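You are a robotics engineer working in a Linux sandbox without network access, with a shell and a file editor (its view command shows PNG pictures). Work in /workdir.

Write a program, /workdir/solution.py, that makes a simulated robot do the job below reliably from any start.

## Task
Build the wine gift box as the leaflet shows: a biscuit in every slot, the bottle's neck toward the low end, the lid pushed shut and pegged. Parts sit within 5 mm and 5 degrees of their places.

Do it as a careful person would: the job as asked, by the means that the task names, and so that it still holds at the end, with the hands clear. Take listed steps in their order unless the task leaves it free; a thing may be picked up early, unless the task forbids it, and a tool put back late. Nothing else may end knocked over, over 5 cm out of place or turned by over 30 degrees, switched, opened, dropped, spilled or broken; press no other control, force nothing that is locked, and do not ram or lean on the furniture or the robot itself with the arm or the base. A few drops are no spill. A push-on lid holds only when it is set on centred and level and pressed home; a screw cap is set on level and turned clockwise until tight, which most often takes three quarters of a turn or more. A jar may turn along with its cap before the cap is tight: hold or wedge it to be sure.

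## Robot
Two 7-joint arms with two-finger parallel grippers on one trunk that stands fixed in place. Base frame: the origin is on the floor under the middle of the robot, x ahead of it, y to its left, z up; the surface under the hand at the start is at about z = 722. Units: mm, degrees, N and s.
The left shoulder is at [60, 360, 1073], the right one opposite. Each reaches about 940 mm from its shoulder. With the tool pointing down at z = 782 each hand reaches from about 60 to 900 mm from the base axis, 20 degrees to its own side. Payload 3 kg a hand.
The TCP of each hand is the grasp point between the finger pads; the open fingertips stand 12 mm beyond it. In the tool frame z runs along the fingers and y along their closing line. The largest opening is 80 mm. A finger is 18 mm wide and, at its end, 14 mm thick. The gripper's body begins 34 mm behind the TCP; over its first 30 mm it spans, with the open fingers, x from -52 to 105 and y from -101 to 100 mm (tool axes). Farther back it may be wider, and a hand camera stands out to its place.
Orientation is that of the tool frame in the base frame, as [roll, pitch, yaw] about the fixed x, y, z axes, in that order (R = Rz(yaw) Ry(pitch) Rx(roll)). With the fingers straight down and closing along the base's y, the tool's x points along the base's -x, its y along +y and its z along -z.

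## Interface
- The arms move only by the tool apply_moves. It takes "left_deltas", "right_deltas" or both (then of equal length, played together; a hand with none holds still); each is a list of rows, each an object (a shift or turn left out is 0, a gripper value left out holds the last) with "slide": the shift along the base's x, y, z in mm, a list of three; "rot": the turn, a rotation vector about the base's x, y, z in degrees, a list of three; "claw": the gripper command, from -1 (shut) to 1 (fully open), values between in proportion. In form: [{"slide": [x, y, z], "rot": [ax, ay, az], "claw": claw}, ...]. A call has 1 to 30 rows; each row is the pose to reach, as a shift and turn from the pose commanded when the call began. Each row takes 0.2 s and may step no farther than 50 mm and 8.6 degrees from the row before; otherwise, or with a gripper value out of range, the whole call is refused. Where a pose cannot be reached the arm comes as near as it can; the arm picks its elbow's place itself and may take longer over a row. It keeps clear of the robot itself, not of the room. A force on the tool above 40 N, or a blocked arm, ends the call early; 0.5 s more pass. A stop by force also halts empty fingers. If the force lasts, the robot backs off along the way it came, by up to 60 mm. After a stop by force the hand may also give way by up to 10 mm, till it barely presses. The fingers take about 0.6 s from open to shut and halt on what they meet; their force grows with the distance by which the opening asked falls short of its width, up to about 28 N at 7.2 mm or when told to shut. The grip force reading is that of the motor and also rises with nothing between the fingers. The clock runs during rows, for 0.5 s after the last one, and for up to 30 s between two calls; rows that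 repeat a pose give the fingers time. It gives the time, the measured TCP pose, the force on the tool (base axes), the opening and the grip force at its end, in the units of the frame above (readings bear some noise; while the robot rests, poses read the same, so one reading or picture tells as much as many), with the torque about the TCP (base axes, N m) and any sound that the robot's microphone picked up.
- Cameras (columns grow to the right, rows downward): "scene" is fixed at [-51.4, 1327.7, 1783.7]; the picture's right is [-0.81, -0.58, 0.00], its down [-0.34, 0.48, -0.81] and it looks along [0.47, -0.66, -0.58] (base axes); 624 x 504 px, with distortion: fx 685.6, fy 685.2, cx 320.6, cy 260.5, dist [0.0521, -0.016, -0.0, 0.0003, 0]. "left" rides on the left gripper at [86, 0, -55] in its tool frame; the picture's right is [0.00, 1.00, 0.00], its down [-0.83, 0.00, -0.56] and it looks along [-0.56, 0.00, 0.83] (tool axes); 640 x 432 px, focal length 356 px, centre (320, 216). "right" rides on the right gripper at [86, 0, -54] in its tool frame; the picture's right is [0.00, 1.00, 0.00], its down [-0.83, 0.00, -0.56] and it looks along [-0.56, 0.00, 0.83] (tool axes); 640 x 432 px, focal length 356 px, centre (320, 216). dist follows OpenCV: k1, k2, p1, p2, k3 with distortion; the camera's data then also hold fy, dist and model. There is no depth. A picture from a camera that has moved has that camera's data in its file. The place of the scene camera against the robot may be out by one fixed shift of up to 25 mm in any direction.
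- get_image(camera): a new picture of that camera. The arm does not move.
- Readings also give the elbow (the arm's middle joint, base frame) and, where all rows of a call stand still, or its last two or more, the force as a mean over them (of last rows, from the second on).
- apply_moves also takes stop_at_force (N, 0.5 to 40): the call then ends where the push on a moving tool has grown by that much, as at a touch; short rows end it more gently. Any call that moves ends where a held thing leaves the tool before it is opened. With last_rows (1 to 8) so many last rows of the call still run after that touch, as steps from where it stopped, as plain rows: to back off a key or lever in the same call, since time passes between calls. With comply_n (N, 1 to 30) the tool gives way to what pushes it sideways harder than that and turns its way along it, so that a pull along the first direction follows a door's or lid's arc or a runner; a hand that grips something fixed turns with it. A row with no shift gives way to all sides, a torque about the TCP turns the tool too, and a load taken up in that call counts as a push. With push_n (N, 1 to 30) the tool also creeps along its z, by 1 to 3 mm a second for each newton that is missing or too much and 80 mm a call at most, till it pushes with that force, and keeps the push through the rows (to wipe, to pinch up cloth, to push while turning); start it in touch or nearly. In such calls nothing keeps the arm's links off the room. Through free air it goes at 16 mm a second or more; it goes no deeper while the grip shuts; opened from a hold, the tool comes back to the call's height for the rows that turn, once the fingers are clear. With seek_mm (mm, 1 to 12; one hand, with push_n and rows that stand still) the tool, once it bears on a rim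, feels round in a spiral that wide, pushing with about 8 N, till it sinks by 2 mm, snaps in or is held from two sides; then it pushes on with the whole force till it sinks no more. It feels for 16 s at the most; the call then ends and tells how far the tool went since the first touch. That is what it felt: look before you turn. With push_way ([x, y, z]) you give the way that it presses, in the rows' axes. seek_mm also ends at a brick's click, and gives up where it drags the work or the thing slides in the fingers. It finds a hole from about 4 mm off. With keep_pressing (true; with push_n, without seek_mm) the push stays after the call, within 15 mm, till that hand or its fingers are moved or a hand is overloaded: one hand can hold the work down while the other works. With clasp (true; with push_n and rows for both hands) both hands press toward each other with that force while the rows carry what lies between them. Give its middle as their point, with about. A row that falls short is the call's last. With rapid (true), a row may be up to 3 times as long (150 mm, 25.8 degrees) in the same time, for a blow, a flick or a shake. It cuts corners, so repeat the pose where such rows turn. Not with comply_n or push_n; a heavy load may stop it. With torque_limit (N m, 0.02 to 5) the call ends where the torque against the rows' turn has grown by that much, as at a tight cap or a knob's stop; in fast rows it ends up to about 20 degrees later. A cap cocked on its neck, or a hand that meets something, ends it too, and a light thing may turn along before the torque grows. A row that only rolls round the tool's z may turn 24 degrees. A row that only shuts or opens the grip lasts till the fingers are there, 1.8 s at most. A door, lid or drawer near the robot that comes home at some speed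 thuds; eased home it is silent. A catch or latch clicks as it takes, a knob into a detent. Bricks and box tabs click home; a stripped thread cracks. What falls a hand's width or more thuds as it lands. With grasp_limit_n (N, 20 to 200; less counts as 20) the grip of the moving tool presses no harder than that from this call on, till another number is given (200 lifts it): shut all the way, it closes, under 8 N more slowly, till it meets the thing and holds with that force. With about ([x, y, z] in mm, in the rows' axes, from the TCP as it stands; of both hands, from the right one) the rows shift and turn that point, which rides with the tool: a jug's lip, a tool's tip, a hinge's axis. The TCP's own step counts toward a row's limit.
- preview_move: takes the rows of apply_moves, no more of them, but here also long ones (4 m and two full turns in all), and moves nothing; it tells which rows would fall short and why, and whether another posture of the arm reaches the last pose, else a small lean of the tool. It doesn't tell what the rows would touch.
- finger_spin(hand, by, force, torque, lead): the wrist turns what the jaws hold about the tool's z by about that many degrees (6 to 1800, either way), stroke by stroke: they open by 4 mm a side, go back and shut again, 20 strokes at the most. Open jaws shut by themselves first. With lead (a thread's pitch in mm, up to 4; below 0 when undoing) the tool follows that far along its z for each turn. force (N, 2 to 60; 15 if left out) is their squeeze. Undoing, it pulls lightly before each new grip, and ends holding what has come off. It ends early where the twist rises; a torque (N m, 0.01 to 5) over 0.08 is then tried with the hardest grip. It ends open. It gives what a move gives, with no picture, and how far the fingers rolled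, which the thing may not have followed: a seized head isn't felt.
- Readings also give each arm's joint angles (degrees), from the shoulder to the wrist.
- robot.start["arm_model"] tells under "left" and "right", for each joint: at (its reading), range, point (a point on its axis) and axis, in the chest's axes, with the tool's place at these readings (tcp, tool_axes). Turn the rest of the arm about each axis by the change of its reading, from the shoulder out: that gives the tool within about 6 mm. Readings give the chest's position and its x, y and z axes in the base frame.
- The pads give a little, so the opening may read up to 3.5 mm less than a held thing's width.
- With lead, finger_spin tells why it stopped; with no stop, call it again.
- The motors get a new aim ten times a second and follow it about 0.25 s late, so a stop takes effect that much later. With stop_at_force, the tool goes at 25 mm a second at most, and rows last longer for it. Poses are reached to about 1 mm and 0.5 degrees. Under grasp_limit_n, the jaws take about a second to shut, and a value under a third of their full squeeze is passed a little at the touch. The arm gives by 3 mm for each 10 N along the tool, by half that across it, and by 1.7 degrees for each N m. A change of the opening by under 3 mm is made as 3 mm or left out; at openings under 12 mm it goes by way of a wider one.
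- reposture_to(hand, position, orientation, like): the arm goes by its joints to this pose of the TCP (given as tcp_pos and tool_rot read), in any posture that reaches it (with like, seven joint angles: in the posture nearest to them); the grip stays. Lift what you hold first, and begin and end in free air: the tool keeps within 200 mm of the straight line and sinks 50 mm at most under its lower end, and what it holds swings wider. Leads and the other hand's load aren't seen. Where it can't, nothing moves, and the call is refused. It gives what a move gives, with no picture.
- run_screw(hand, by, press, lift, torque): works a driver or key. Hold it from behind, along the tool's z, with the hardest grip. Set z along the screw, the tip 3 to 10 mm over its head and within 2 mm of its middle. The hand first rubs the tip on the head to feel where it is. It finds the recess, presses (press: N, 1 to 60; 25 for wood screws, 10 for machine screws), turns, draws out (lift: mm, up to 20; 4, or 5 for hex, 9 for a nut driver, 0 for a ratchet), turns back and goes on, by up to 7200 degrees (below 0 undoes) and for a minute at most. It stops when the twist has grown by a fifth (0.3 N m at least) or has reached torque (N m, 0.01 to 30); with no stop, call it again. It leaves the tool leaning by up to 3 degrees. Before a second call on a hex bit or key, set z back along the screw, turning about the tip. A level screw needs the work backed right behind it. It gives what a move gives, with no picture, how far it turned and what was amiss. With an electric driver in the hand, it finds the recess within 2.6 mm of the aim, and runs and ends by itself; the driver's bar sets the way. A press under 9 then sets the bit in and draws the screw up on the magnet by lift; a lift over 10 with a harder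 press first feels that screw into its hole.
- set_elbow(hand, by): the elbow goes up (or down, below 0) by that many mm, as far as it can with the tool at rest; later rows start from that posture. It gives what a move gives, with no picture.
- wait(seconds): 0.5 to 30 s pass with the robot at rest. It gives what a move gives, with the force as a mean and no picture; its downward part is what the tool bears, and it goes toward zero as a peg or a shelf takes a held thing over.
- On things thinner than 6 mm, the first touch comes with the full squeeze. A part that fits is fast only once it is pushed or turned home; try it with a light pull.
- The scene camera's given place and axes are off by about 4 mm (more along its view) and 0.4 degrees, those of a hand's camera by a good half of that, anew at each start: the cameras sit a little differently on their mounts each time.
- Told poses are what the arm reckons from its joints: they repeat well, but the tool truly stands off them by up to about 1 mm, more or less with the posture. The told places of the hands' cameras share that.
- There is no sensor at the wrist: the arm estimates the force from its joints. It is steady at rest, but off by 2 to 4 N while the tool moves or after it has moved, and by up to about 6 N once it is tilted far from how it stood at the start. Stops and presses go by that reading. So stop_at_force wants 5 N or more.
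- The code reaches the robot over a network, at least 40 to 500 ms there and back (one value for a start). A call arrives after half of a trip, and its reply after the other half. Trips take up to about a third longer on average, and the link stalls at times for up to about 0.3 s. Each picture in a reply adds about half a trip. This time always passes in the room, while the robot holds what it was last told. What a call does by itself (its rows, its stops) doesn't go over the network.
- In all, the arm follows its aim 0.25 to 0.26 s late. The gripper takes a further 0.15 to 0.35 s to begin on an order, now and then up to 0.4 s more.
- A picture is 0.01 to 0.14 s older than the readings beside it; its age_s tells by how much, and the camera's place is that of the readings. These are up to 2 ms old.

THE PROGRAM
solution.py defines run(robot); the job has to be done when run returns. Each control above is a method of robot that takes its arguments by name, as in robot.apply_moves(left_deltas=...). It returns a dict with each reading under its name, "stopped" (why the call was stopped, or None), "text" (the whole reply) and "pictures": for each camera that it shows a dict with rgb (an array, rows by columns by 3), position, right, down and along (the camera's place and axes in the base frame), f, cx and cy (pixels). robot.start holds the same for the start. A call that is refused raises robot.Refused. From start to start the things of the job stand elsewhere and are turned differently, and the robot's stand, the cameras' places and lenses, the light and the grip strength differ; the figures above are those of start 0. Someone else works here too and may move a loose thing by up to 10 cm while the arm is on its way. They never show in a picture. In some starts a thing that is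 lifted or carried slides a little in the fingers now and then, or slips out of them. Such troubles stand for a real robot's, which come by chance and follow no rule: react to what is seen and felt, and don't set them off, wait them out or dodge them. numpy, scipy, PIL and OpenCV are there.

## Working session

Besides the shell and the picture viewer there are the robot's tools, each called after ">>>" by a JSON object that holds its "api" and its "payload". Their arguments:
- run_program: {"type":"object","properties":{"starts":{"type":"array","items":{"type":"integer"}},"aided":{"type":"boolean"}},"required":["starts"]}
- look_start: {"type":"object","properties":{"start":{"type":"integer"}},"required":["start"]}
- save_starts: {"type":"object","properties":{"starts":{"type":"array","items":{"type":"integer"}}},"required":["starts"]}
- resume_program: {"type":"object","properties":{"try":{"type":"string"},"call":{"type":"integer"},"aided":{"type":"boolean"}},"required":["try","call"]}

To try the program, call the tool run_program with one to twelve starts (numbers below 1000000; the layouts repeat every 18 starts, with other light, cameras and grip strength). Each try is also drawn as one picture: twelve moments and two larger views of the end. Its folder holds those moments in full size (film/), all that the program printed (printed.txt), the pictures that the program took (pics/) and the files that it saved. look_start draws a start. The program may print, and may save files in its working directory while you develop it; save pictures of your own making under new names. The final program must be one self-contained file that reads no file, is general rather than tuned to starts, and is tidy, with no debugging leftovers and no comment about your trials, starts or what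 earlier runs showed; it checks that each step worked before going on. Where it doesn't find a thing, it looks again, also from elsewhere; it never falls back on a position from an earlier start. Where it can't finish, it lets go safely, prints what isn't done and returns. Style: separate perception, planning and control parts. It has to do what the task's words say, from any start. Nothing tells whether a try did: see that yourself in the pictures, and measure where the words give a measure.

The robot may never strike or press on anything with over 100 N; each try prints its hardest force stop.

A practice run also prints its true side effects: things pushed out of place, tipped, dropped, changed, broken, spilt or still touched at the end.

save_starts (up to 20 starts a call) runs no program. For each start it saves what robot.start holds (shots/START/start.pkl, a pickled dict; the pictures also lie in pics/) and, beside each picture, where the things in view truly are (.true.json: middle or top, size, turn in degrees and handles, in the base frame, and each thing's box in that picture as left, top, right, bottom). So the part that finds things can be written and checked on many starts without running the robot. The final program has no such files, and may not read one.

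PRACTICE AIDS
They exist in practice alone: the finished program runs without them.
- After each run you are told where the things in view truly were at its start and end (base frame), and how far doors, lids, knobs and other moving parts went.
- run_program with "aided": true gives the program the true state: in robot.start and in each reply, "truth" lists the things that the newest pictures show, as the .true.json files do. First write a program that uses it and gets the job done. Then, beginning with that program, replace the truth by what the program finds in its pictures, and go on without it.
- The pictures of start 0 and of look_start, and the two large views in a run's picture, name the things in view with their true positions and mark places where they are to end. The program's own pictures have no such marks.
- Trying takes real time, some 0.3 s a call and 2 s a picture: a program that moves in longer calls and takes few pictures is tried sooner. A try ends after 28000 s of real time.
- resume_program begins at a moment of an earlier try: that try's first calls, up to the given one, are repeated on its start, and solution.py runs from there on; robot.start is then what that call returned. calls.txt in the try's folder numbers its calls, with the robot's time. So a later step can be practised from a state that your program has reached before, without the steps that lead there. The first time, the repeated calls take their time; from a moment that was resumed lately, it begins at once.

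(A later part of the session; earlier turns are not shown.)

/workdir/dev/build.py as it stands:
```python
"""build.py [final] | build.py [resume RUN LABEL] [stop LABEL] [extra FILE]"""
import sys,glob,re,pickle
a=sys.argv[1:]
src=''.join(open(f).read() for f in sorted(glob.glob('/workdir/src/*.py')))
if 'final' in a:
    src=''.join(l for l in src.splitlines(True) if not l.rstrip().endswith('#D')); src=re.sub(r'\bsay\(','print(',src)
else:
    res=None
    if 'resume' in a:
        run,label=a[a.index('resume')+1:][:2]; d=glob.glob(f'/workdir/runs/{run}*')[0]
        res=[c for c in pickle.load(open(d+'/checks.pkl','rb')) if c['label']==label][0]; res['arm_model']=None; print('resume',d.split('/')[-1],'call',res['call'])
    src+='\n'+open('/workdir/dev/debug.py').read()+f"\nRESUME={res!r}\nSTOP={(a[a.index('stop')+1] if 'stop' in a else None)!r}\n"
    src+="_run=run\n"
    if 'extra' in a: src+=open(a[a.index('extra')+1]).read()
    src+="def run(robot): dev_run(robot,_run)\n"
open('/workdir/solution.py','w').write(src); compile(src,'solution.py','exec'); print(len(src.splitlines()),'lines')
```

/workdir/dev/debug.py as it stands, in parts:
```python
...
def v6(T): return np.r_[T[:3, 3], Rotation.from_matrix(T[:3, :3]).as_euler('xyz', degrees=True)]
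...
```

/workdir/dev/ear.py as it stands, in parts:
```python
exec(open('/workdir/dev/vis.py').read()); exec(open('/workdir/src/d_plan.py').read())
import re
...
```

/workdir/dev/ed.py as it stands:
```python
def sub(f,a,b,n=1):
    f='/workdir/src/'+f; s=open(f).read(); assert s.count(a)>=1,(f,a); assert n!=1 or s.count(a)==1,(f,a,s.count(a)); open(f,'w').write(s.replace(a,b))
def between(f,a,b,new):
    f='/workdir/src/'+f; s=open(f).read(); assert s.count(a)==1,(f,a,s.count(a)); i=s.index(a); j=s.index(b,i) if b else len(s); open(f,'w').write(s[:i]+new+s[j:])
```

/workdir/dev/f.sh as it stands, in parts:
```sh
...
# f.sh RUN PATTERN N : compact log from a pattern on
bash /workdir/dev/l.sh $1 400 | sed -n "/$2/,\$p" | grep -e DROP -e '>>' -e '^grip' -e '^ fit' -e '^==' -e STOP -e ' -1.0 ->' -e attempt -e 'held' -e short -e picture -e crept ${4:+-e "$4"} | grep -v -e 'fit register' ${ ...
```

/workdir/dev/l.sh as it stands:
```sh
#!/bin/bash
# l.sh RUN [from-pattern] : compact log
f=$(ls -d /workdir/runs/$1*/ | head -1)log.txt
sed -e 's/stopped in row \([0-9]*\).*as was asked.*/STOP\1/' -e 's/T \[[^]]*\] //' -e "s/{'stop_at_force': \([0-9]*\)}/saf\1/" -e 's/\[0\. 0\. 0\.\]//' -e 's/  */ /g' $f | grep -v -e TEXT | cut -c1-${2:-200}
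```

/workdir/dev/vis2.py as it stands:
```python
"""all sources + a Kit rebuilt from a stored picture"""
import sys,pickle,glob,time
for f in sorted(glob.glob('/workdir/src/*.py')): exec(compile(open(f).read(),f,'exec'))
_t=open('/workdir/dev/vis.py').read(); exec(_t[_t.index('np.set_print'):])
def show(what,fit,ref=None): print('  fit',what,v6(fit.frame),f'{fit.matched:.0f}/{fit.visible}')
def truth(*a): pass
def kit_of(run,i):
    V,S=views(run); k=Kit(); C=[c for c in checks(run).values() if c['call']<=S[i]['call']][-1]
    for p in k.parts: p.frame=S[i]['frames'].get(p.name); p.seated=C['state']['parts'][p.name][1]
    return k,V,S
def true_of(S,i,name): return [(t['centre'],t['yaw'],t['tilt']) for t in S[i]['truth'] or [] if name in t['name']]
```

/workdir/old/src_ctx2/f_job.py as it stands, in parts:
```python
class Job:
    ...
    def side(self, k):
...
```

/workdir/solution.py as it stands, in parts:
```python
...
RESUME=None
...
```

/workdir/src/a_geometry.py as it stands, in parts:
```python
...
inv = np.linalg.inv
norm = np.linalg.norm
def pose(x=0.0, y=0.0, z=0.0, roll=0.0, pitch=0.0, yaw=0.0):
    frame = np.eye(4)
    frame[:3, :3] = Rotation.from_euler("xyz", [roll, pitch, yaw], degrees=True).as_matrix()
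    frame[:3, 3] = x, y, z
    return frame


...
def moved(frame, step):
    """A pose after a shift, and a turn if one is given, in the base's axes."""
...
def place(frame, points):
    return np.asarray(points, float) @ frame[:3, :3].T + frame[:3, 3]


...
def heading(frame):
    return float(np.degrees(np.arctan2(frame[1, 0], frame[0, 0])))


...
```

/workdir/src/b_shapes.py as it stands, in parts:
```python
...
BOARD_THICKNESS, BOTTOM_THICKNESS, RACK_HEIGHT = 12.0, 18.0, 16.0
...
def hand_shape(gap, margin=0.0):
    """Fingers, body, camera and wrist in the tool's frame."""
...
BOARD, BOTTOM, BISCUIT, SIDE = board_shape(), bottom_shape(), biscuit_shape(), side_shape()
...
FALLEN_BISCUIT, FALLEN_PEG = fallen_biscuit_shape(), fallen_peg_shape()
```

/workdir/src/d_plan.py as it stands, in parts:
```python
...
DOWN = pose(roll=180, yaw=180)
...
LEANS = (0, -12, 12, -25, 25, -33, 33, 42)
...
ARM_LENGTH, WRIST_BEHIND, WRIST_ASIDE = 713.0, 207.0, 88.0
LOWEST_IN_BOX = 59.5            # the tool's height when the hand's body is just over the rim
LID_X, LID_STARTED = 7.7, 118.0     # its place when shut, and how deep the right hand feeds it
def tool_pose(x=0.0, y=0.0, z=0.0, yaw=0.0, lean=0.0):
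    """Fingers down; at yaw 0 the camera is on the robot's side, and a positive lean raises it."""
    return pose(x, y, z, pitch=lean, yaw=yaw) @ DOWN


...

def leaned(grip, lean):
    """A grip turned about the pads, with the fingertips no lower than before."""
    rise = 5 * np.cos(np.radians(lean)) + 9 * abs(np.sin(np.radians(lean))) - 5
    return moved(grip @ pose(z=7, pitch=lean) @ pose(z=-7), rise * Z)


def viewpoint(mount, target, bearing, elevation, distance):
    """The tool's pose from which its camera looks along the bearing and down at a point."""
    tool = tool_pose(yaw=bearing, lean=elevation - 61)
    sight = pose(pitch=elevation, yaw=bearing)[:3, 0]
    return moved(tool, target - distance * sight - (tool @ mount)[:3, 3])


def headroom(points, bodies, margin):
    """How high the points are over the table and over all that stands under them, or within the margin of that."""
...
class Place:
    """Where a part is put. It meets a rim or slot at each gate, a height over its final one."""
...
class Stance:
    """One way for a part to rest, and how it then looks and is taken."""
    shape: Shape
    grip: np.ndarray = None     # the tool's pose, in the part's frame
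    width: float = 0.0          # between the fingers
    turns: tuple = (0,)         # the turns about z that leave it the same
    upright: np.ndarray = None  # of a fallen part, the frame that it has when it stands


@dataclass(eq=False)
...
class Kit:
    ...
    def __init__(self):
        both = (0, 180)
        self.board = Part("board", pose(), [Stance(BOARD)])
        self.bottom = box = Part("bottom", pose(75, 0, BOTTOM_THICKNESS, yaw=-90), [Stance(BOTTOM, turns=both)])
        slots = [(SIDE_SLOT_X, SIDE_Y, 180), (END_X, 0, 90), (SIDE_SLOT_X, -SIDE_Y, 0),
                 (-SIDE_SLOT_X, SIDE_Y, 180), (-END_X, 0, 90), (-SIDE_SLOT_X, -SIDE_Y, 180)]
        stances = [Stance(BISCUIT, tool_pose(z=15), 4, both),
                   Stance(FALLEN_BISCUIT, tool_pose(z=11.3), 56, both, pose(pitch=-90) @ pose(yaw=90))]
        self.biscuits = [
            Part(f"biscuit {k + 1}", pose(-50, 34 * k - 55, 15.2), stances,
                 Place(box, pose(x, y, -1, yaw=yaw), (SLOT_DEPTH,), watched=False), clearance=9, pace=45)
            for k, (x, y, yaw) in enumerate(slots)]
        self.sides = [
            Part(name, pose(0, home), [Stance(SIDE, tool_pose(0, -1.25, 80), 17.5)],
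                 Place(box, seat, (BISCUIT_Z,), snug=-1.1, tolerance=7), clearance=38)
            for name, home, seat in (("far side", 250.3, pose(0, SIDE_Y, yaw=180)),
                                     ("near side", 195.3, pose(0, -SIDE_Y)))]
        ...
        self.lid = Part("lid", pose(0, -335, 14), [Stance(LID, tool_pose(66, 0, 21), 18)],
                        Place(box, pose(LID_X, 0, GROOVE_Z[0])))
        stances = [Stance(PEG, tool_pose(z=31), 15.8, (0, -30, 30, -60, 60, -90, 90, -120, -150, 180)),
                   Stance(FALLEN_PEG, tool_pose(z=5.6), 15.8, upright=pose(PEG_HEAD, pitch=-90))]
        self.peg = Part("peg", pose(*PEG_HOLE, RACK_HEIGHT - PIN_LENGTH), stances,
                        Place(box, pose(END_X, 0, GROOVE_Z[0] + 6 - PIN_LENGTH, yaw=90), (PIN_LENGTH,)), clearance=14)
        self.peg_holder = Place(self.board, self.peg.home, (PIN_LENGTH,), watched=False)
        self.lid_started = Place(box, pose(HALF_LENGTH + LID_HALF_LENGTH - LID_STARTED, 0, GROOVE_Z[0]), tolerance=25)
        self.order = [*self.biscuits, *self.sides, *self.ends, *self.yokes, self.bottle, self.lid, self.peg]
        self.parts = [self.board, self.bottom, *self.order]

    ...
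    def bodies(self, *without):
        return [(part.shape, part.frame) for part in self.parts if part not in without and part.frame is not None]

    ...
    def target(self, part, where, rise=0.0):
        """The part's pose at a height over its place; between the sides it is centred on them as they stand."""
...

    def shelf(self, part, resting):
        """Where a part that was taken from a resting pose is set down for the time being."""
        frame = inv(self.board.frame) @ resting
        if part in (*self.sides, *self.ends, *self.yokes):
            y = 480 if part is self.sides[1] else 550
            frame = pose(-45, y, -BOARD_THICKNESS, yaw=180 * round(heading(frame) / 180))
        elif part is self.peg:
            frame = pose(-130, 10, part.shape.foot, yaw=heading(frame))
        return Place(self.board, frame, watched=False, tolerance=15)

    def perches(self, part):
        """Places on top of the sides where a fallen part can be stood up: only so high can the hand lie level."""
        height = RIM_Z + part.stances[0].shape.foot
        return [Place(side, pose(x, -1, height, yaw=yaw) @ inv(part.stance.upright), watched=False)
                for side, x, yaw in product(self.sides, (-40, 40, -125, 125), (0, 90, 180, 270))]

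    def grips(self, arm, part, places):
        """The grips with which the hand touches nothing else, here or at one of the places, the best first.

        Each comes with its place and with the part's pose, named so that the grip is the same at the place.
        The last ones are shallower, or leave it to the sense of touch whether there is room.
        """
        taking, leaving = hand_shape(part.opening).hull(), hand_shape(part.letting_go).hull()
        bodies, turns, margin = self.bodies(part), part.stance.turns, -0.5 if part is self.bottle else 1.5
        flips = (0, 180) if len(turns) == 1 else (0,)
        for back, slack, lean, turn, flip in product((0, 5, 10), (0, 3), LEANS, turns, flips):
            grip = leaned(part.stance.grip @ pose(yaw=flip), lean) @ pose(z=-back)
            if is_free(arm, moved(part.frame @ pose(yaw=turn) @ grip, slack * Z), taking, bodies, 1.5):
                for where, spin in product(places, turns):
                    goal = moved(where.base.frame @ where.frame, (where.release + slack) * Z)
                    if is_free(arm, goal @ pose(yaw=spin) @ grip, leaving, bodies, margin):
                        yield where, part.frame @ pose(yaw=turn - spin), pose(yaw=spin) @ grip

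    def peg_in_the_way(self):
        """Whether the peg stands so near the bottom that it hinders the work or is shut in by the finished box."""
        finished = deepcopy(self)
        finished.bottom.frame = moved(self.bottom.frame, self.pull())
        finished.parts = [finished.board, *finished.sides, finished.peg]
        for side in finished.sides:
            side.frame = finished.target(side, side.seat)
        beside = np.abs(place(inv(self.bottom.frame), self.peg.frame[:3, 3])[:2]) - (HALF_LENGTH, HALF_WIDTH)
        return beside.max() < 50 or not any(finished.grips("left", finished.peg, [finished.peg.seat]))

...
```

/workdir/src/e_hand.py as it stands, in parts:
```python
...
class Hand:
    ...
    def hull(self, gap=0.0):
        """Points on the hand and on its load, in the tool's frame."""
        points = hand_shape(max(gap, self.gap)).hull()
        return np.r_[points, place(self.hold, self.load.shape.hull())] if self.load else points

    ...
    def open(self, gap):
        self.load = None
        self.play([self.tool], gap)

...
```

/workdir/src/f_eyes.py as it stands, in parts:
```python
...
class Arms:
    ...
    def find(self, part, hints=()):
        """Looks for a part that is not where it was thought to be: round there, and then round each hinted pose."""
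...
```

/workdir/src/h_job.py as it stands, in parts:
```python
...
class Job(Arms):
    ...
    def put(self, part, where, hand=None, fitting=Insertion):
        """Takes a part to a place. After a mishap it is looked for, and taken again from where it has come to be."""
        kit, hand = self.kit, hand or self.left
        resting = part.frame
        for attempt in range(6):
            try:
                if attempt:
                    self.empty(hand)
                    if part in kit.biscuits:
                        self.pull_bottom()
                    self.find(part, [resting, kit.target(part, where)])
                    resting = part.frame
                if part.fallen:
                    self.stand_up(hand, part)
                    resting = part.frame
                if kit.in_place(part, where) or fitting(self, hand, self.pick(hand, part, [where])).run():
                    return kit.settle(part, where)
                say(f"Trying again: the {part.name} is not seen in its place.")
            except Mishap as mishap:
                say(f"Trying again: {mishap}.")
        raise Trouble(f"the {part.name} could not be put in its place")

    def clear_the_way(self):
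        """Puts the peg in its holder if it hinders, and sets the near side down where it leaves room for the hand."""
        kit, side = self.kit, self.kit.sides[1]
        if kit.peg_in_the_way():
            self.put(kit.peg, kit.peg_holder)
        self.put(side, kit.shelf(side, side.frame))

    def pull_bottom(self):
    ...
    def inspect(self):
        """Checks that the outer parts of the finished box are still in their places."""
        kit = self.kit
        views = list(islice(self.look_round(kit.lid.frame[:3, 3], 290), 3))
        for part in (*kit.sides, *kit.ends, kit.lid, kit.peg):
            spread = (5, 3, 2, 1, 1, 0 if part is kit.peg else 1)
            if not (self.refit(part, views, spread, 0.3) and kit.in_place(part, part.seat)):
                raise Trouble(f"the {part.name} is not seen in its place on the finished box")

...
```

```bash
cd /workdir; for r in 029_start59:715 029_start58:715 029_start60:758; do echo "--- $r"; bash dev/l.sh ${r%:*} 400 | grep -A22 -m1 "^grip biscuit . \[${r#*:}\|^grip biscuit . \[$((${r#*:}-1))\|^grip biscuit . \[$((${r#*:}+1))" | grep -v "picture\|fingers \[" | sed -e 's/ doubt \[[^]]*\]//; s/ q4,7.*STOP/ STOP/; s/ q4,7.*//; s/(675, [0-9]*, 749, 0, 2) //g' | cut -c1-190; done
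```

```text
--- 029_start59:715
grip biscuit 2 [714.77 101.39 763.78 -0.37 -0.02 89.47] [683.72 427.67 834.21 89.84 90. 0. ]
#144 t346.4 l n12 [ 25.17 37.18 -148.39] [-1.08 0.19 60.84] 0.95 -> [715.2 101.1 799.6] lag [ 0.4 -0.3 0.8] [-179.4 0.5 -90.7] F [-0.7 -0.9 -0.7] gap 79.9 0.0
 fit biscuit 2 [ 0.13 -0.2 0.22 0. -0. -0.19] 20/20
 truth (715, 102, 754, -1, 90) (828, 104, 751, 89, 177)
#146 t348.0 l n2 [ 0.2 0.13 -18.78] [-0.23 0. -0.19] -> [714.8 101.9 781.3] lag [-0.2 0.4 1.3] [-179.5 0. -90.8] F [-0.9 -0.3 -0.9] gap 79.9 0.0
#147 t349.9 l n6 [ 0. 0. -16.09] saf12 -> [715.5 101.7 764.5] lag [0.5 0.2 0.5] [-179.5 0. -90.7] F [-0.5 -0.4 -0.4] gap 79.9 0.0
#148 t351.9 l n1 [0. 0. 0.] -1.0 -> [715.5 101.7 764.7] lag [0.5 0.2 0.7] [-179.5 0. -90.7] F [-0.7 -0.3 -0.3] gap 54.7 23.2
#149 t353.0 l n2 [0. 0. 0.] -> [715.5 101.7 764.7] lag [0.5 0.2 0.7] [-179.5 0. -90.7] F [-0.6 -0.3 -0.3] gap 54.7 22.7
#150 t355.0 l n6 [ 0. 0. 25.] -> [715.3 102.2 789.6] lag [0.3 0.7 0.6] [-179.5 0. -90.7] F [-0.5 0.4 -2.7] gap 54.7 22.8
#151 t362.3 l n30 [-15.63 162.73 56.48] [ 0.28 0.31 -89.56] -> [699.4 264.3 846.7] lag [0.1 0. 1.2] [-179.9 0. 179.9] F [ 0.4 -1.2 -0.6] gap 54.7 23.1
#152 t367.8 l n29 [-15.63 162.73 -2.46] [ 69.31 69.17 -68.95] -> [684.6 421.3 846.4] lag [139.1 -86.5 133.8] F [ 1. -1.4 0.2] gap 44.6 0.1
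>> Trying again: the biscuit 2 slipped out of the fingers.
#153 t369.8 l n6 [ 0. 0. 30.] -> [684.6 421.3 876.4] lag [0. 0. 0.] [139.2 -86.5 133.8] F [ 0.1 -1.3 -0.6] gap 0.0 18.6
#155 t375.0 l n19 [-39.86 4. 75.02] [-60.48 -68.45 73.61] 1.0 -> [645.1 425.5 951.8] lag [0.4 0.2 0.4] [ 180. -4.3 -173.2] F [-0.4 0. -0.3] gap 79.7 0.1
#158 t379.0 l n11 [ 10.57 -41.78 -4.25] [ 2.73 -4.44 49.97] 1.0 -> [655.2 383.7 947.5] lag [-0.1 0.2 0.3] [-179.9 0.9 -123.2] F [-1.5 2. 0.1] gap 79.7 0.1
 fit find biscuit 2 [712.83 427.28 745.25 -0.34 0.02 5. ] 51/80
 fit find biscuit 2 [665. 433.78 735.15 -0.1 0.08 92.41] 24/36
 truth (710, 428, 745, 1, 167) (828, 104, 751, 89, 177)
>> Trying again: there is no way to take the biscuit 2.
--- 029_start58:715
grip biscuit 2 [715.09 106.13 766.22 -1.66 -0.24 83.2 ] [685.8 427.78 835.83 90.17 90. 0. ]
#134 t256.7 l n11 [ 27.65 35.96 -146.46] [-1.61 -0.99 54.24] 0.95 -> [715.4 106.7 801.4] lag [0.3 0.6 0.2] [-178.6 0.7 -97. ] F [2.2 2.5 0.2] gap 80.0 0.1
 fit biscuit 2 [-0.26 -0.05 -0.34 -0. 0. 2.11] 20/20
 truth (715, 107, 754, -7, 91) (831, 105, 751, -90, 4)
#136 t257.9 l n2 [ 0.03 -0.27 -19.34] [-0.3 -0.01 2.11] -> [716.1 106.4 782.8] lag [1. 0.5 0.9] [-178.5 0.1 -94.7] F [ 0.2 1.6 -1. ] gap 80.0 0.1
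#137 t259.7 l n6 [ -0.18 0. -16. ] [-0. 0. -0.] saf12 -> [715.8 106. 767. ] lag [0.7 0.1 1.1] [-178.4 0.2 -94.8] F [0.8 1.3 0.3] gap 80.0 0.1
#138 t261.4 l n1 [0. 0. 0.] -1.0 -> [715.2 106. 768. ] lag [0.1 0.1 2.1] [-178.4 0.1 -94.8] F [3.9 2.7 1.8] gap 0.0 17.6
#139 t262.4 l n2 [0. 0. 0.] -> [715.2 106. 768. ] lag [0.1 0.1 2.1] [-178.4 0.1 -94.8] F [3.9 2.9 1.7] gap 0.0 17.4
#140 t263.8 l n1 [0. 0. 0.] 0.95 -> [715.4 106.1 767.4] lag [0.3 0.2 1.5] [-178.5 0.1 -94.8] F [1. 1.6 2.3] gap 78.4 0.4
#141 t265.6 l n6 [ 0. 0. 40.] [-0. 0. -0.] -> [715.4 106.3 806.7] lag [0.3 0.4 0.8] [-178.3 0.1 -94.8] F [ 0.9 2.6 -1.7] gap 78.3 0.1
>> Trying again: the biscuit 2 is not where it was thought to be.
#142 t267.4 l n6 [ 0. 0. 30.] -> [715.4 106.6 836.2] lag [0.3 0.7 0.3] [-178.2 0.1 -94.8] F [ 0.3 1. -1.7] gap 78.3 0.1
#144 t272.1 l n18 [-37.87 13.83 116.1 ] [ -0.94 5.14 -106.5 ] 1.0 -> [677.1 120.1 952.9] lag [-0.1 0.4 0.9] [179.8 -3.8 158.9] F [ 0.9 0.7 -0.9] gap 78.3 0.1
#147 t275.4 l n11 [-12.11 -42.54 -4.3 ] [ 0.34 -5.14 49.97] 1.0 -> [665.5 77.7 948.7] lag [0.4 0.5 1. ] [ 180. 0.9 -151.3] F [ 1. 2.6 -1.4] gap 78.3 0.1
 fit find biscuit 2 [715.93 103.87 758.96 -0.87 -0.1 83.22] 50/84
 fit find biscuit 2 [688.06 108.27 752.93 0.06 0.04 82.8 ] 58/80
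 truth (688, 109, 752, -7, 90) (831, 105, 751, -90, 4)
grip biscuit 2 [688.07 108.28 764.23 0.06 0.04 82.8 ] [685.8 427.78 835.83 90.17 90. 0. ]
#150 t290.2 l n11 [ 22.93 31.13 -148.45] [-0.86 0.66 53.99] 0.95 -> [688.4 108.8 800.1] lag [0.3 0.5 0.9] [179.9 0.1 -97.5] F [ 0.7 2.6 -0.4] gap 78.3 0.0
--- 029_start60:758
grip biscuit 1 [757.14 129.21 765.55 -0.38 0.19 60.54] [685. 427.65 835.38 90. 90. 0. ]
#88 t167.1 l n8 [ 23.95 46.83 -146.49] [-1.15 0.55 29.37] 0.95 -> [756.7 129. 800.3] lag [-0.4 -0.2 -0.3] [-179.6 -0.2 -119.4] F [-0.4 0.4 0.7] gap 80.0 0.0
 fit biscuit 1 [-0.03 -0.84 -0.12 0. -0. -1.42] 20/20
 truth (758, 129, 754, -30, 90)
#90 t168.6 l n2 [ 0.72 -0.45 -19.11] [ 0.01 -0.01 -1.42] -> [757.1 128.2 780.9] lag [-0.8 -0.6 -0.5] [-179.7 -0.2 -121. ] F [1.1 0.2 1.2] gap 80.0 0.1
#91 t170.5 l n6 [ 0. 0. -16.] [-0. -0. -0.] saf12 -> [758. 128.2 765.5] lag [ 0.1 -0.6 0.1] [-179.7 -0.2 -121. ] F [0.1 0. 0.5] gap 80.0 0.1
#92 t172.2 l n1 [0. 0. 0.] -1.0 -> [758. 128.2 765.6] lag [ 0.1 -0.6 0.2] [-179.7 -0.2 -121. ] F [0.1 0. 0.6] gap 54.4 42.8
#93 t173.3 l n2 [0. 0. 0.] -> [758. 128.2 765.5] lag [ 0.1 -0.6 0.1] [-179.7 -0.2 -121. ] F [0.1 0. 0.5] gap 54.4 43.0
#94 t175.3 l n6 [ 0. 0. 25.] -> [758. 128.4 790. ] lag [ 0.1 -0.4 -0.4] [-179.7 -0.2 -121. ] F [ 0.7 0.3 -0.6] gap 54.4 43.2
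#95 t180.5 l n30 [-41.64 170.76 54.99] [ 17.54 62.71 -62.99] -> [735.3 214. 845. ] lag [ 152.1 -16.2 -149. ] F [-1.3 0.6 -1.6] gap 54.4 42.7
>> Trying again: the left hand was stopped: out of reach.
#96 t185.4 l n21 [ 22.35 -85.59 -70.5 ] [ -8.86 -31.35 31.42] -> [758.4 128.2 774.8] lag [ 0.8 -0.2 0.3] [-179.6 -0.2 -121.1] F [ 1. -0.2 0.2] gap 54.4 42.7
#97 t187.3 l n6 [ -0. 0. -12.] [-0. -0. 0.] saf8 -> [758.4 128.4 765.1] lag [ 0.8 -0. 2.6] [-179.6 -0.2 -121.1] F [-1. -1. 4.5] gap 54.4 42.7
#98 t189.0 l n1 [0. 0. 0.] 0.6499999999999999 -> [758.4 128.5 765.1] lag [0.8 0.1 2.6] [-179.6 -0.2 -121.1] F [ 0.2 -1.4 0.5] gap 66.6 0.1
#99 t191.3 l n7 [ 0. 0. 50.] -> [757.8 128.2 812.9] lag [ 0.2 -0.2 0.4] [-179.6 -0.2 -121.1] F [ 1. -0.2 0.4] gap 66.6 0.2
#101 t195.3 l n14 [-39.26 12.41 138.9 ] [ -1.04 3.99 -77.45] 1.0 -> [718.4 141.2 951.6] lag [0. 0.4 0.2] [-179.7 -3.9 161.4] F [ 1.2 -0.3 -1.7] gap 80.0 0.1
#104 t198.8 l n11 [ -9.9 -43.68 -4.36] [ 0.66 -5.1 49.97] 1.0 -> [708.8 96.8 947.3] lag [ 0.3 -0.3 0.3] [ 179.9 1.2 -148.4] F [0.5 0.2 0.8] gap 80.0 0.0
 fit find biscuit 1 [714.59 117.8 743.58 0.42 0.01 -90.14] 40/56
 fit find biscuit 1 [759.29 129.04 752.68 0.22 0.29 58.95] 71/80
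```

```bash
cd /workdir; for d in runs/02[3-7]_* runs/031_*; do [ -f $d/log.txt ] || continue; grep -q DROP $d/log.txt && continue; s=$(grep '^>>' $d/log.txt | sed 's/>> //; s/Trying again: //; s/ out of the fingers//; s/the //g' | uniq -c | awk '{$1=($1>1?$1"x":"");print}' | tr '\n' ' ' | cut -c1-170); echo "$(basename $d) $s"; done | grep -v ' The box is built. *$' | grep -v "^[^ ]*  *The box is built" ; ls -d runs/02[3-7]_* runs/031_* | wc -l
```

```text
023_start21  biscuit 1 slipped. 2x peg does not go in. 4x left hand was stopped: out of reach.  Stopped: peg could not be put in its place. Not done: peg. 
025_start29  far side slipped.  Stopped: bottom was not found. Not done: bottle, start_lid, shut_lid, peg. 
025_start31  Stopped: bottom was not found. Not done: bottle, start_lid, shut_lid, peg. 
026_start43  plan {'bottle': [4.1], 'lid': [5.5], 'peg': [1.9]}  tall end slipped.  Stopped: there is no way to take bottle. Not done: bottle, start_lid, shut_lid, peg. 
031_start71  biscuit 4 slipped.  neck yoke slipped.  Stopped: low end is not seen in its place on finished box. Not done: last_check. 
031_start72  Stopped: low end is not seen in its place on finished box. Not done: last_check. 
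031_start73  Stopped: low end is not seen in its place on finished box. Not done: last_check. 
031_start74  biscuit 5 slipped.  Stopped: low end is not seen in its place on finished box. Not done: last_check. 
031_start75  Stopped: low end is not seen in its place on finished box. Not done: last_check. 
031_start76  Stopped: low end is not seen in its place on finished box. Not done: last_check. 
031_start77  low end slipped. 2x body yoke slipped.  Stopped: low end is not seen in its place on finished box. Not done: last_check. 
031_start78  Stopped: low end is not seen in its place on finished box. Not done: last_check. 
031_start79  biscuit 3 slipped. 5x there is no way to take biscuit 3.  Stopped: biscuit 3 could not be put in its place. Not done: biscuit_3, biscuit_4, biscuit_5, biscuit_6, far_sid
031_start80  Stopped: low end is not seen in its place on finished box. Not done: last_check. 
44
```

```bash
cd /workdir; for d in runs/02[3-7]_* runs/031_*; do [ -f $d/log.txt ] || continue; grep -q DROP $d/log.txt && continue; s=$(grep '^>>' $d/log.txt | grep -v "Stopped\|built\|plan" | sed 's/>> //; s/Trying again: //; s/ out of the fingers//; s/the //g' | uniq -c | awk '{$1=($1>1?$1"x":"");print}' | tr '\n' ' ' | cut -c1-120); [ -n "$s" ] && echo "$(basename $d) $s"; done; for d in runs/02[89]_* runs/030_*; do grep -q DROP $d/log.txt && echo $(basename $d) drops $(grep -c DROP $d/log.txt) slips $(grep -c slipped $d/log.txt); done | tr '\n' ';'
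```

```text
023_start21  biscuit 1 slipped. 2x peg does not go in. 4x left hand was stopped: out of reach. 
025_start29  far side slipped. 
025_start33  far side slipped.  low end slipped. 
025_start36  low end slipped. 
026_start43  tall end slipped. 
031_start71  biscuit 4 slipped.  neck yoke slipped. 
031_start74  biscuit 5 slipped. 
031_start77  low end slipped. 2x body yoke slipped. 
031_start79  biscuit 3 slipped. 5x there is no way to take biscuit 3. 
028_start50 drops 1 slips 1;028_start51 drops 1 slips 1;028_start52 drops 1 slips 1;028_start53 drops 2 slips 2;028_start54 drops 6 slips 6;028_start55 drops 4 slips 4;029_start56 drops 6 slips 6;029_start57 drops 5 slips 5;029_start58 drops 2 slips 2;029_start59 drops 2 slips 3;029_start60 drops 6 slips 6;029_start61 drops 5 slips 5;030_start62 drops 4 slips 5;030_start63 drops 3 slips 4;030_start64 drops 4 slips 4;030_start65 drops 4 slips 4;030_start66 drops 3 slips 4;030_start67 drops 4 slips 4;030_start69 drops 4 slips 5;030_start70 drops 1 slips 1;
```

```bash
cd /workdir; for r in 029_start57:772 029_start61:776; do echo "--- $r"; bash dev/l.sh ${r%:*} 600 | grep -A16 -m1 "^grip biscuit . \[${r#*:}\|^grip biscuit . \[$((${r#*:}-1))\|^grip biscuit . \[$((${r#*:}+1))" | grep -v "fingers \[" | sed -e 's/ doubt \[[^]]*\]//; s/ q4,7.*STOP/ STOP/; s/ q4,7.*//; s/(675, [0-9]*, 749, 0, 2) //g' | cut -c1-170; grep "^==\|DROP" runs/${r%:*}/log.txt | tail -3 | cut -c1-100; done
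```

```text
--- 029_start57:772
grip biscuit 5 [771.89 348.59 757.22 0.24 12.06 94.35] [599.05 416.21 838.09 0. -78. 90.12]
#277 t518.4 l n10 [ 38.3 50.56 -158.16] [-12.64 4.48 45.38] 0.95 -> [771.7 348.4 791.3] lag [-0.2 -0.2 -0.9] [179.8 -12.1 -85.8] F [-0.7 -1.5 0.3] gap 78.0 0.1
#278 picture 58 left
 fit biscuit 5 [-0.12 -0.24 -0.02 0. -0. 0.37] 11/11
 truth (772, 345, 736, 4, 90) (828, 276, 751, 91, 2) (723, 104, 751, -89, 3) (778, 54, 751, 1, 4) (830, 106, 751, -89, 2)
#279 t519.6 l n2 [ -0.27 0.1 -19.02] [0. 0. 0.37] -> [771.8 348.8 772.8] lag [ 0.2 0.1 -0.4] [179.8 -12.1 -85.4] F [-0.8 -1.4 1.3] gap 78.0 0.0
#280 t521.4 l n6 [ 0. 0. -16.] saf12 -> [771.4 348.5 756.4] lag [-0.2 -0.2 -0.8] [179.8 -12.1 -85.3] F [-0.5 -2.4 0.9] gap 78.0 0.1
#281 t523.2 l n1 [0. 0. 0.] -1.0 -> [771.4 348.6 756.5] lag [-0.2 -0.1 -0.7] [179.8 -12.1 -85.3] F [-0.6 -2.4 0.9] gap 0.0 19.7
#282 t524.2 l n2 [0. 0. 0.] -> [771.4 348.6 756.4] lag [-0.2 -0.1 -0.8] [179.8 -12.1 -85.3] F [-0.7 -2.5 0.9] gap 0.0 20.0
#283 t525.6 l n1 [0. 0. 0.] 0.95 -> [771.4 348.6 756.4] lag [-0.2 -0.1 -0.8] [179.8 -12.1 -85.3] F [-0.6 -2.5 0.9] gap 77.8 0.0
#284 t527.5 l n6 [ 0. 0. 40.] [ 0. -0. 0.] -> [771.8 349. 796.6] lag [ 0.2 0.3 -0.6] [179.8 -12.1 -85.3] F [-0.9 -0.6 -0.3] gap 77.8 0.0
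>> Trying again: the biscuit 5 is not where it was thought to be.
#285 t529.2 l n6 [ 0. 0. 30.] -> [771.9 348.6 826.5] lag [ 0.3 -0.1 -0.7] [179.8 -12.1 -85.3] F [-1.6 -1.2 0.4] gap 77.8 0.0
#287 t533.8 l n17 [-42.54 -4.08 127.69] [ 6.43 -6.41 -95.7 ] 1.0 -> [729.8 344.7 954.4] lag [ 0.7 0.1 -0.5] [-179.8 -4. 178.8] F [-0.5 -3.6 0.2] gap 77.8 0.1
#288 picture 59 left
#290 t537.2 l n11 [ 4.03 -45.85 -4.5 ] [ 2.08 -4.72 49.97] 1.0 -> [733.5 298.7 949.4] lag [ 0.4 -0.1 -1. ] [-180. 1. -131.1] F [-0.1 -3. 0.4] gap 77.8 0.0
   DROP biscuit 4 [786.86 265.15 772.17   0.1    0.    66.9 ]
== biscuit_4 at call 228 t=388.3 real 445
   DROP biscuit 5 [773.14 325.23 772.57   0.1   -0.1    0.6 ]
--- 029_start61:776
grip biscuit 5 [776.15 359.15 752.9 0.34 -0.45 88.08] [684.78 427.64 835.39 89.88 90. 0. ]
#288 t541.1 l n9 [ 36.56 38.54 -156.4 ] [-0.31 0.55 38.02] 0.95 -> [776.4 359. 788.6] lag [ 0.2 -0.2 0.7] [179.7 0.3 -92.1] F [-0.7 1.1 0.1] gap 80.0 0.3
#289 picture 57 left
 fit biscuit 5 [-2.96 -2.03 -0.23 0. -0. -0.24] 9/20
 truth (776, 360, 741, -2, 121) (831, 274, 751, 90, 4) (725, 104, 751, -90, 3) (779, 53, 751, 180, 4) (832, 103, 751, 90, 176)
 fit biscuit 5 [-3.4 -0.39 -0.23 0. -0. -0.1 ] 5/20
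 truth (776, 360, 741, -2, 121) (831, 274, 751, 90, 4) (725, 104, 751, -90, 3) (779, 53, 751, 180, 4) (832, 103, 751, 90, 176)
>> Trying again: the biscuit 5 is not where it was thought to be.
#290 t543.4 l n6 [ 0. 0. 30.] -> [775.9 359.2 818.2] lag [-0.3 0. 0.3] [179.7 0.3 -92.1] F [-0.2 -0.3 0.2] gap 80.0 0.0
#292 t548.0 l n17 [-38.55 3.93 130.51] [ -3.69 3.28 -88.08] 1.0 -> [737.3 362.6 949.4] lag [-0.3 -0.5 1. ] [ 179.9 -3.8 -179.9] F [ 0.9 -1. 2. ] gap 80.0 0.0
#293 picture 58 left
#295 t551.6 l n11 [ -0.17 -43.91 -4.11] [ 2.18 -4.68 49.97] 1.0 -> [737.3 319. 944.7] lag [-0.1 -0.2 0.4] [-179.7 0.9 -130. ] F [-0.6 0.5 1.9] gap 80.0 0.2
#296 picture 59 left
 fit find biscuit 5 [783.9 427.9 751.52 -0.72 0.13 -3.24] 48/96
 fit find biscuit 5 [777.38 360.18 735.47 -0.36 -0.21 89.28] 51/80
 truth (776, 360, 741, -2, 121) (831, 274, 751, 90, 4) (725, 104, 751, -90, 3) (779, 53, 751, 180, 4) (832, 103, 751, 90, 176)
   DROP biscuit 4 [748.05 254.   773.84   0.1    0.1   42.9 ]
== biscuit_4 at call 259 t=470.4 real 518
   DROP biscuit 5 [777.93 324.45 772.05   0.2    0.1    0.2 ]
```

```bash
cd /workdir; cat > /tmp/e.py <<'E'
exec(open('/workdir/dev/ed.py').read())
sub('h_job.py','''        for part in (*kit.sides, *kit.ends, kit.lid, kit.peg):
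            spread''','''        for part in (*kit.sides, kit.ends[0], kit.lid, kit.peg):
            spread''')
sub('h_job.py','''"""Checks that the outer parts of the finished box are still in their places."""''','''"""Checks that the parts which show from above are still in their places on the finished box."""''')
sub('d_plan.py','''    upright: np.ndarray = None  # of a fallen part, the frame that it has when it stands
''','''    upright: np.ndarray = None  # of a fallen part, the frame that it has when it stands
    leeway: tuple = (-5 * Z, -10 * Z)       # shifts of the tool, in its own axes, that still give a grip
''')
sub('d_plan.py','''        stances = [Stance(BISCUIT, tool_pose(z=15), 4, both),
                   Stance(FALLEN_BISCUIT, tool_pose(z=11.3), 56, both, pose(pitch=-90) @ pose(yaw=90))]
''','''        stances = [Stance(BISCUIT, tool_pose(z=15), 4, both),
                   Stance(FALLEN_BISCUIT, tool_pose(z=11.3), 56, both, pose(0, 0, 0, -90, 0, 90), (5 * X, -2.5 * X))]
''')
between('d_plan.py','    def shelf(self, part, resting):','    def perches(self',
'''    def shelf(self, part, resting):
        """Where a part that was taken from a resting pose is set down for the time being."""
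        frame = inv(self.board.frame) @ resting
        if part in self.plates:
            rows = [pose(-45, y, -BOARD_THICKNESS, yaw=180 * round(heading(frame) / 180)) for y in (480, 550, 620)]
            taken = np.array([other[:3, 3] for _, other in self.bodies(part)])
            frame = max(rows, key=lambda row: norm(place(inv(self.board.frame @ row), taken)[:, :2], axis=1).min() > 65)
        elif part is self.peg:
            frame = pose(-130, 10, part.shape.foot, yaw=heading(frame))
        return Place(self.board, frame, watched=False, tolerance=15)

''')
sub('d_plan.py','''        self.order = [*self.biscuits, *self.sides, *self.ends, *self.yokes, self.bottle, self.lid, self.peg]
''','''        self.plates = [*self.sides, *self.ends, *self.yokes]
        self.order = [*self.biscuits, *self.plates, self.bottle, self.lid, self.peg]
''')
sub('d_plan.py','''    def grips(self, arm, part, places):''','''    def grips(self, arm, part, places, *without):''')
sub('d_plan.py','''        The last ones are shallower, or leave it''','''        The last ones are off the best spot, or leave it''')
sub('d_plan.py','''        bodies, turns, margin = self.bodies(part), part.stance.turns, -0.5 if part is self.bottle else 1.5
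        flips = (0, 180) if len(turns) == 1 else (0,)
        for back, slack, lean, turn, flip in product((0, 5, 10), (0, 3), LEANS, turns, flips):
            grip = leaned(part.stance.grip @ pose(yaw=flip), lean) @ pose(z=-back)
''','''        bodies, turns, margin = self.bodies(part, *without), part.stance.turns, -0.5 if part is self.bottle else 1.5
        flips = (0, 180) if len(turns) == 1 else (0,)
        for shift, slack, lean, turn, flip in product((0 * Z, *part.stance.leeway), (0, 3), LEANS, turns, flips):
            grip = leaned(part.stance.grip @ pose(yaw=flip), lean) @ pose(*shift)
''')
sub('d_plan.py','''    def peg_in_the_way(self):''','''    def hindrance(self, arm, part, where):
        """The loose part, if there is one, that has to be set aside before the hand has room to take this part."""
        places = self.perches(part) if part.fallen else [where]
        if any(self.grips(arm, part, places)):
            return None
        loose = (other for other in self.plates if other is not part and not other.seated)
        return next((other for other in loose if any(self.grips(arm, part, places, other))
                     and any(self.grips("left", other, [self.shelf(other, other.frame)]))), None)

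    def peg_in_the_way(self):''')
sub('h_job.py','''                    self.find(part, [resting, kit.target(part, where)])
                    resting = part.frame
''','''                    self.find(part, [resting, kit.target(part, where)])
                    if other := kit.hindrance(hand.name, part, where):
                        self.set_aside(other)
                        self.find(part)
                    resting = part.frame
''')
sub('h_job.py','''        kit, side = self.kit, self.kit.sides[1]
        if kit.peg_in_the_way():
            self.put(kit.peg, kit.peg_holder)
        self.put(side, kit.shelf(side, side.frame))
''','''        kit = self.kit
        if kit.peg_in_the_way():
            self.put(kit.peg, kit.peg_holder)
        self.set_aside(kit.sides[1])
''')
sub('h_job.py','''    def clear_the_way(self):''','''    def set_aside(self, part):
        self.put(part, self.kit.shelf(part, part.frame))

    def clear_the_way(self):''')
E
python3 /tmp/e.py; cat > /tmp/t3.py <<'E'
exec(open('/workdir/dev/vis2.py').read())
print(np.round(pose(pitch=-90)@pose(yaw=90),2)[:3,:3]); print(np.round(pose(0,0,0,-90,0,90),2)[:3,:3])
E
python3 /tmp/t3.py
```

```text
[[ 0. -0. -1.]
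 [ 1.  0.  0.]
 [ 0. -1.  0.]]
[[ 0. -0. -1.]
 [ 1.  0.  0.]
 [ 0. -1.  0.]]
```

```bash
cd /workdir; cat > /tmp/e.py <<'E'
exec(open('/workdir/dev/ed.py').read())
sub('d_plan.py','''            taken = np.array([other[:3, 3] for _, other in self.bodies(part)])
            frame = max(rows, key=lambda row: norm(place(inv(self.board.frame @ row), taken)[:, :2], axis=1).min() > 65)
''','''            taken = place(inv(self.board.frame), [other[:3, 3] for _, other in self.bodies(part)])
            frame = max(rows, key=lambda row: (np.abs(taken - row[:3, 3])[:, :2] > (165, 45)).any(1).all())
''')
E
python3 /tmp/e.py; cat > /tmp/t3.py <<'E'
exec(open('/workdir/dev/vis2.py').read())
for run,i,n,fr,fallen in (('031_start79',33,2,pose(694.6,463.1,736,yaw=84.8),True),('029_start57',58,4,pose(772,345,736,yaw=94.3),True),('029_start59',30,1,pose(711,427,745.5,yaw=3),False)):
    k,V,S=kit_of(run,i); b=k.biscuits[n]; b.frame=fr; b.fallen=fallen
    t=time.time(); h=k.hindrance('left',b,b.seat); print(run,h and h.name,round(time.time()-t,1))
    if h: h.frame=k.board.frame@k.shelf(h,h.frame).frame; print(v6(h.frame))
    for w,f,g in islice(k.grips('left',b,k.perches(b) if fallen else [b.seat]),4): print('   ',v6(f@g@DOWN).round(),w.base.name,v6(w.base.frame@w.frame@g@DOWN).round(),round(time.time()-t,1))
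E
python3 /tmp/t3.py 2>&1 | grep -v Gimbal
```

```text
031_start79 far side 3.4
[681.56 740.3  721.57   0.     0.    -0.14]
    [695. 462. 754.   0.  42. -95.] far side [557. 757. 824.  -0. -48. -90.] 4.4
    [695. 462. 754.   0.  42. -95.] far side [539. 740. 824.   0. -48.  -0.] 4.4
    [695. 462. 754.   0.  42. -95.] near side [555. 652. 824.   0. -48.  90.] 4.6
    [695. 462. 754.   0.  42. -95.] near side [537. 669. 824.   0. -48.  -0.] 4.6
029_start57 None 1.2
    [772. 347. 752.  -0.  25. -86.] far side [583. 439. 833.   0. -65.   0.] 2.0
    [772. 347. 752.  -0.  25. -86.] near side [537. 668. 821.   0. -65.   0.] 2.2
    [772. 347. 752.  -0.  25. -86.] far side [583. 439. 833.   0. -65.   0.] 2.6
    [772. 347. 752.  -0.  25. -86.] near side [537. 668. 821.   0. -65.   0.] 2.8
029_start59 None 6.7
```

```bash
cd /workdir; cat > /tmp/e.py <<'E'
exec(open('/workdir/dev/ed.py').read())
between('d_plan.py','    def hindrance(self','    def peg_in_the_way(self):','''    def hindrances(self, arm, part, where):
        """The loose parts that have to be set aside, and can be, before the hand has room to take this part."""
        places = self.perches(part) if part.fallen else [where]
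        loose = [other for other in self.plates if other is not part and not other.seated]
        best = next(self.grips(arm, part, places, *loose), None)
        if best is None or any(self.grips(arm, part, places)):
            return []
        hand = place(best[1] @ best[2], hand_shape(part.opening).hull())
        return [other for other in loose if headroom(hand, [(other.shape, other.frame)], 1.5) < 0.8
                and any(self.grips("left", other, [self.shelf(other, other.frame)]))]

''')
sub('d_plan.py','''for y in (480, 550, 620)]''','''for y in SHELF_ROWS]''')
sub('d_plan.py','''LOWEST_IN_BOX = 59.5 ''','''SHELF_ROWS = (480, 550, 620, 690)       # on the table, along the board's y
LOWEST_IN_BOX = 59.5 ''')
between('d_plan.py','def leaned(grip, lean):','def viewpoint(','''def leaned(grip, lean, back=5.0):
    """A grip turned about a point of the pads this far behind the fingertips, which come no lower than before."""
    rise = back * np.cos(np.radians(lean)) + 9 * abs(np.sin(np.radians(lean))) - back
    return moved(grip @ pose(z=12 - back, pitch=lean) @ pose(z=back - 12), rise * Z)


''')
sub('d_plan.py','''pose(yaw=flip), lean) @ pose(*shift)''','''pose(yaw=flip), lean, 10 if part.fallen else 5) @ pose(*shift)''')
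sub('h_job.py','''                    if other := kit.hindrance(hand.name, part, where):
                        self.set_aside(other)
                        self.find(part)
''','''                    self.make_room(hand, part, where)
''')
sub('h_job.py','''    def clear_the_way(self):''','''    def make_room(self, hand, part, where):
        """Sets aside what keeps the hand from a part, which may have been leaning on it."""
        for other in self.kit.hindrances(hand.name, part, where):
            self.set_aside(other)
            self.find(part)

    def clear_the_way(self):''')
E
python3 /tmp/e.py; cat > /tmp/t3.py <<'E'
exec(open('/workdir/dev/vis2.py').read())
for run,i,n,fr,fallen in (('031_start79',33,2,pose(694.6,463.1,736,yaw=84.8),True),('029_start57',58,4,pose(772,345,736,yaw=94.3),True),('029_start59',30,1,pose(711,427,745.5,yaw=3),False)):
    k,V,S=kit_of(run,i); b=k.biscuits[n]; b.frame=fr; b.fallen=fallen
    t=time.time(); H=k.hindrances('left',b,b.seat); print(run,[h.name for h in H],round(time.time()-t,1))
    for h in H: h.frame=k.board.frame@k.shelf(h,h.frame).frame; print(v6(h.frame))
    for w,f,g in islice(k.grips('left',b,k.perches(b) if fallen else [b.seat]),4): print('   ',v6(f@g@DOWN).round(),w.base.name,v6(w.base.frame@w.frame@g@DOWN).round(),round(time.time()-t,1))
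E
python3 /tmp/t3.py 2>&1 | grep -v Gimbal
```

```text
031_start79 ['far side', 'tall end'] 2.7
[681.56 740.3  721.57   0.     0.    -0.14]
[681.73 810.3  721.57   0.     0.    -0.14]
    [695. 463. 747.   0.   0.  85.] far side [ 545.  740.  823. -180.   90.    0.] 2.8
    [695. 463. 747.   0.   0.  85.] near side [640. 658. 823.  90.  90.   0.] 2.9
    [695. 463. 747.   0.   0.  85.] near side [555. 658. 823.  90.  90.   0.] 3.1
    [695. 463. 747.   0.   0.  85.] near side [ 544.  669.  823. -180.   90.    0.] 3.2
029_start57 [] 2.3
    [772. 349. 752.  -0.  25. -86.] far side [583. 439. 831.   0. -65.   0.] 3.9
    [772. 349. 752.  -0.  25. -86.] near side [537. 668. 819.   0. -65.   0.] 4.3
    [772. 349. 752.  -0.  25. -86.] far side [583. 439. 831.   0. -65.   0.] 5.3
    [772. 349. 752.  -0.  25. -86.] near side [537. 668. 819.   0. -65.   0.] 5.7
029_start59 ['far side', 'tall end'] 1.7
[677.84 739.66 720.91  -0.     0.     0.16]
[677.64 809.66 720.91  -0.     0.     0.16]
    [711. 427. 760.   0.   0.   3.] bottom [773.  54. 765.  -0.   0.  -0.] 1.8
    [711. 427. 760.   0.   0.   3.] bottom [773.  54. 765.   0.  -0. 180.] 1.8
    [ 711.  427.  760.    0.    0. -177.] bottom [773.  54. 765.  -0.   0.  -0.] 1.8
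    [ 711.  427.  760.    0.    0. -177.] bottom [773.  54. 765.   0.  -0. 180.] 1.8
```

```bash
cd /workdir; cat > /tmp/x79.py <<'E'
RESUME['state']['parts']['biscuit 3']=(pose(695,463,745).tolist(),False); RESUME['call']=147
E
python3 dev/build.py resume 031_start79 biscuit_2 extra /tmp/x79.py; sed -n 145,149p runs/031_start79/calls.txt | cut -c1-100; grep -n "^#1[5-6][0-9]" runs/029_start59/log.txt | cut -c1-60 | head -12;  grep "^==" runs/029_start59/log.txt
```

```text
resume 031_start79 call 107
2028 lines
145 300.7 s preview_move
146 305.2 s apply_moves
147 305.6 s get_image
148 332.0 s apply_moves
149 332.5 s preview_move
205:#150 t355.0 l n6 [ 0.  0. 25.] [0. 0. 0.]   -> [715.3 10
206:#151 t362.3 l n30 [-15.63 162.73  56.48] [  0.28   0.31 
207:#152 t367.8 l n29 [-15.63 162.73  -2.46] [ 69.31  69.17 
210:#153 t369.8 l n6 [ 0.  0. 30.] [0. 0. 0.]   -> [684.6 42
211:#155 t375.0 l n19 [-39.86   4.    75.02] [-60.48 -68.45 
212:#156 picture 33 left
213:#158 t379.0 l n11 [ 10.57 -41.78  -4.25] [ 2.73 -4.44 49
214:#159 picture 34 left
219:#160 t400.1 l n6 [ 0.  0. 30.] [0. 0. 0.]   -> [655.  38
220:#162 t403.6 l n11 [ 18.15  36.35 -25.75] [ -2.68   4.42 
221:#163 picture 35 left
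222:#165 t407.5 l n11 [  9.97 -41.93  -4.25] [ 2.65 -4.43 49
== survey at call 46 t=80.5 real 117
== clear at call 60 t=120.9 real 150
== pull at call 69 t=137.3 real 167
== biscuit_1 at call 125 t=300.4 real 377
```

>>> {"api": "resume_program", "payload": {"try": "031_start79", "call": 147, "aided": true}}

```text
start 79: the program ran to its end; ended at 1495 s after 541 calls; force stops 0; side effects: none; picture: runs/032_start79/film.png
truly, at the start (base frame, mm): beech biscuit middle [675.0, 305.0, 749.0], turned 0.0 degrees; beech biscuit middle [675.0, 271.0, 749.0], turned 0.0 degrees; beech biscuit middle [675.0, 237.0, 749.0], turned 0.0 degrees; beech biscuit middle [675.0, 203.0, 749.0], turned 0.0 degrees; beech biscuit middle [675.0, 169.0, 749.0], turned 0.0 degrees; beech biscuit middle [675.0, 135.0, 749.0], turned 0.0 degrees; trimmed box side middle [725.0, 384.0, 779.0], turned 0.0 degrees; trimmed box side middle [725.0, 439.0, 779.0], turned 0.0 degrees; tall box end middle [650.0, 498.0, 779.0], turned 0.0 degrees; low box end middle [800.0, 498.0, 771.0], turned 0.0 degrees; walnut body yoke middle [650.0, 555.0, 754.0], turned 0.0 degrees; walnut neck yoke middle [800.0, 555.0, 761.0], turned 0.0 degrees; small wine bottle middle [725.0, -25.0, 769.0], turned 0.0 degrees; thin pine lid middle [725.0, -145.0, 759.0], turned 0.0 degrees; red lid peg middle [560.0, 193.0, 738.0], turned -136.0 degrees
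truly, at the end (base frame, mm): trimmed box side middle [723.0, 190.0, 797.0], turned -90.0 degrees; trimmed box side middle [833.0, 189.0, 797.0], turned 90.0 degrees; tall box end middle [778.0, 325.0, 797.0], turned 0.0 degrees; low box end middle [778.0, 54.0, 789.0], turned 0.0 degrees; thin pine lid middle [779.0, 182.0, 838.0], turned -90.0 degrees; red lid peg middle [779.0, 54.0, 834.0], turned -136.0 degrees; gift box parts board middle [725.0, 190.0, 743.0], turned -90.0 degrees
Trying again: there is no way to take the biscuit 3.
Trying again: the biscuit 4 slipped out of the fingers.
The box is built.
real 1938 calls 688 pictures 150
```

```bash
cd /workdir; sed -n '/== peg/,$p' runs/032_start79/log.txt | grep "fit " | sed -e 's/ doubt \[[^]]*\]//' | tr -s ' '; cat > /tmp/x59.py <<'E'
RESUME['state']['parts']['biscuit 2']=(pose(711,427,745).tolist(),False); RESUME['call']=159
E
python3 dev/build.py resume 029_start59 biscuit_1 stop biscuit_2 extra /tmp/x59.py
```

```text
 fit far side [-0.74 1.41 0.99 -0.03 -0. 0.01] 212/303
 fit near side [ 0.58 -0.91 0.98 -0.48 0.05 -0.24] 282/288
 fit tall end [-1.36 -0.2 0.39 -0.11 -0.1 -0.15] 97/101
 fit lid [-0.28 -1.02 1.15 0.08 -0.2 0.01] 55/91
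 fit peg [-0.6 0.75 0.75 -0.04 -0.03 0. ] 54/60
resume 029_start59 call 125
2028 lines
```

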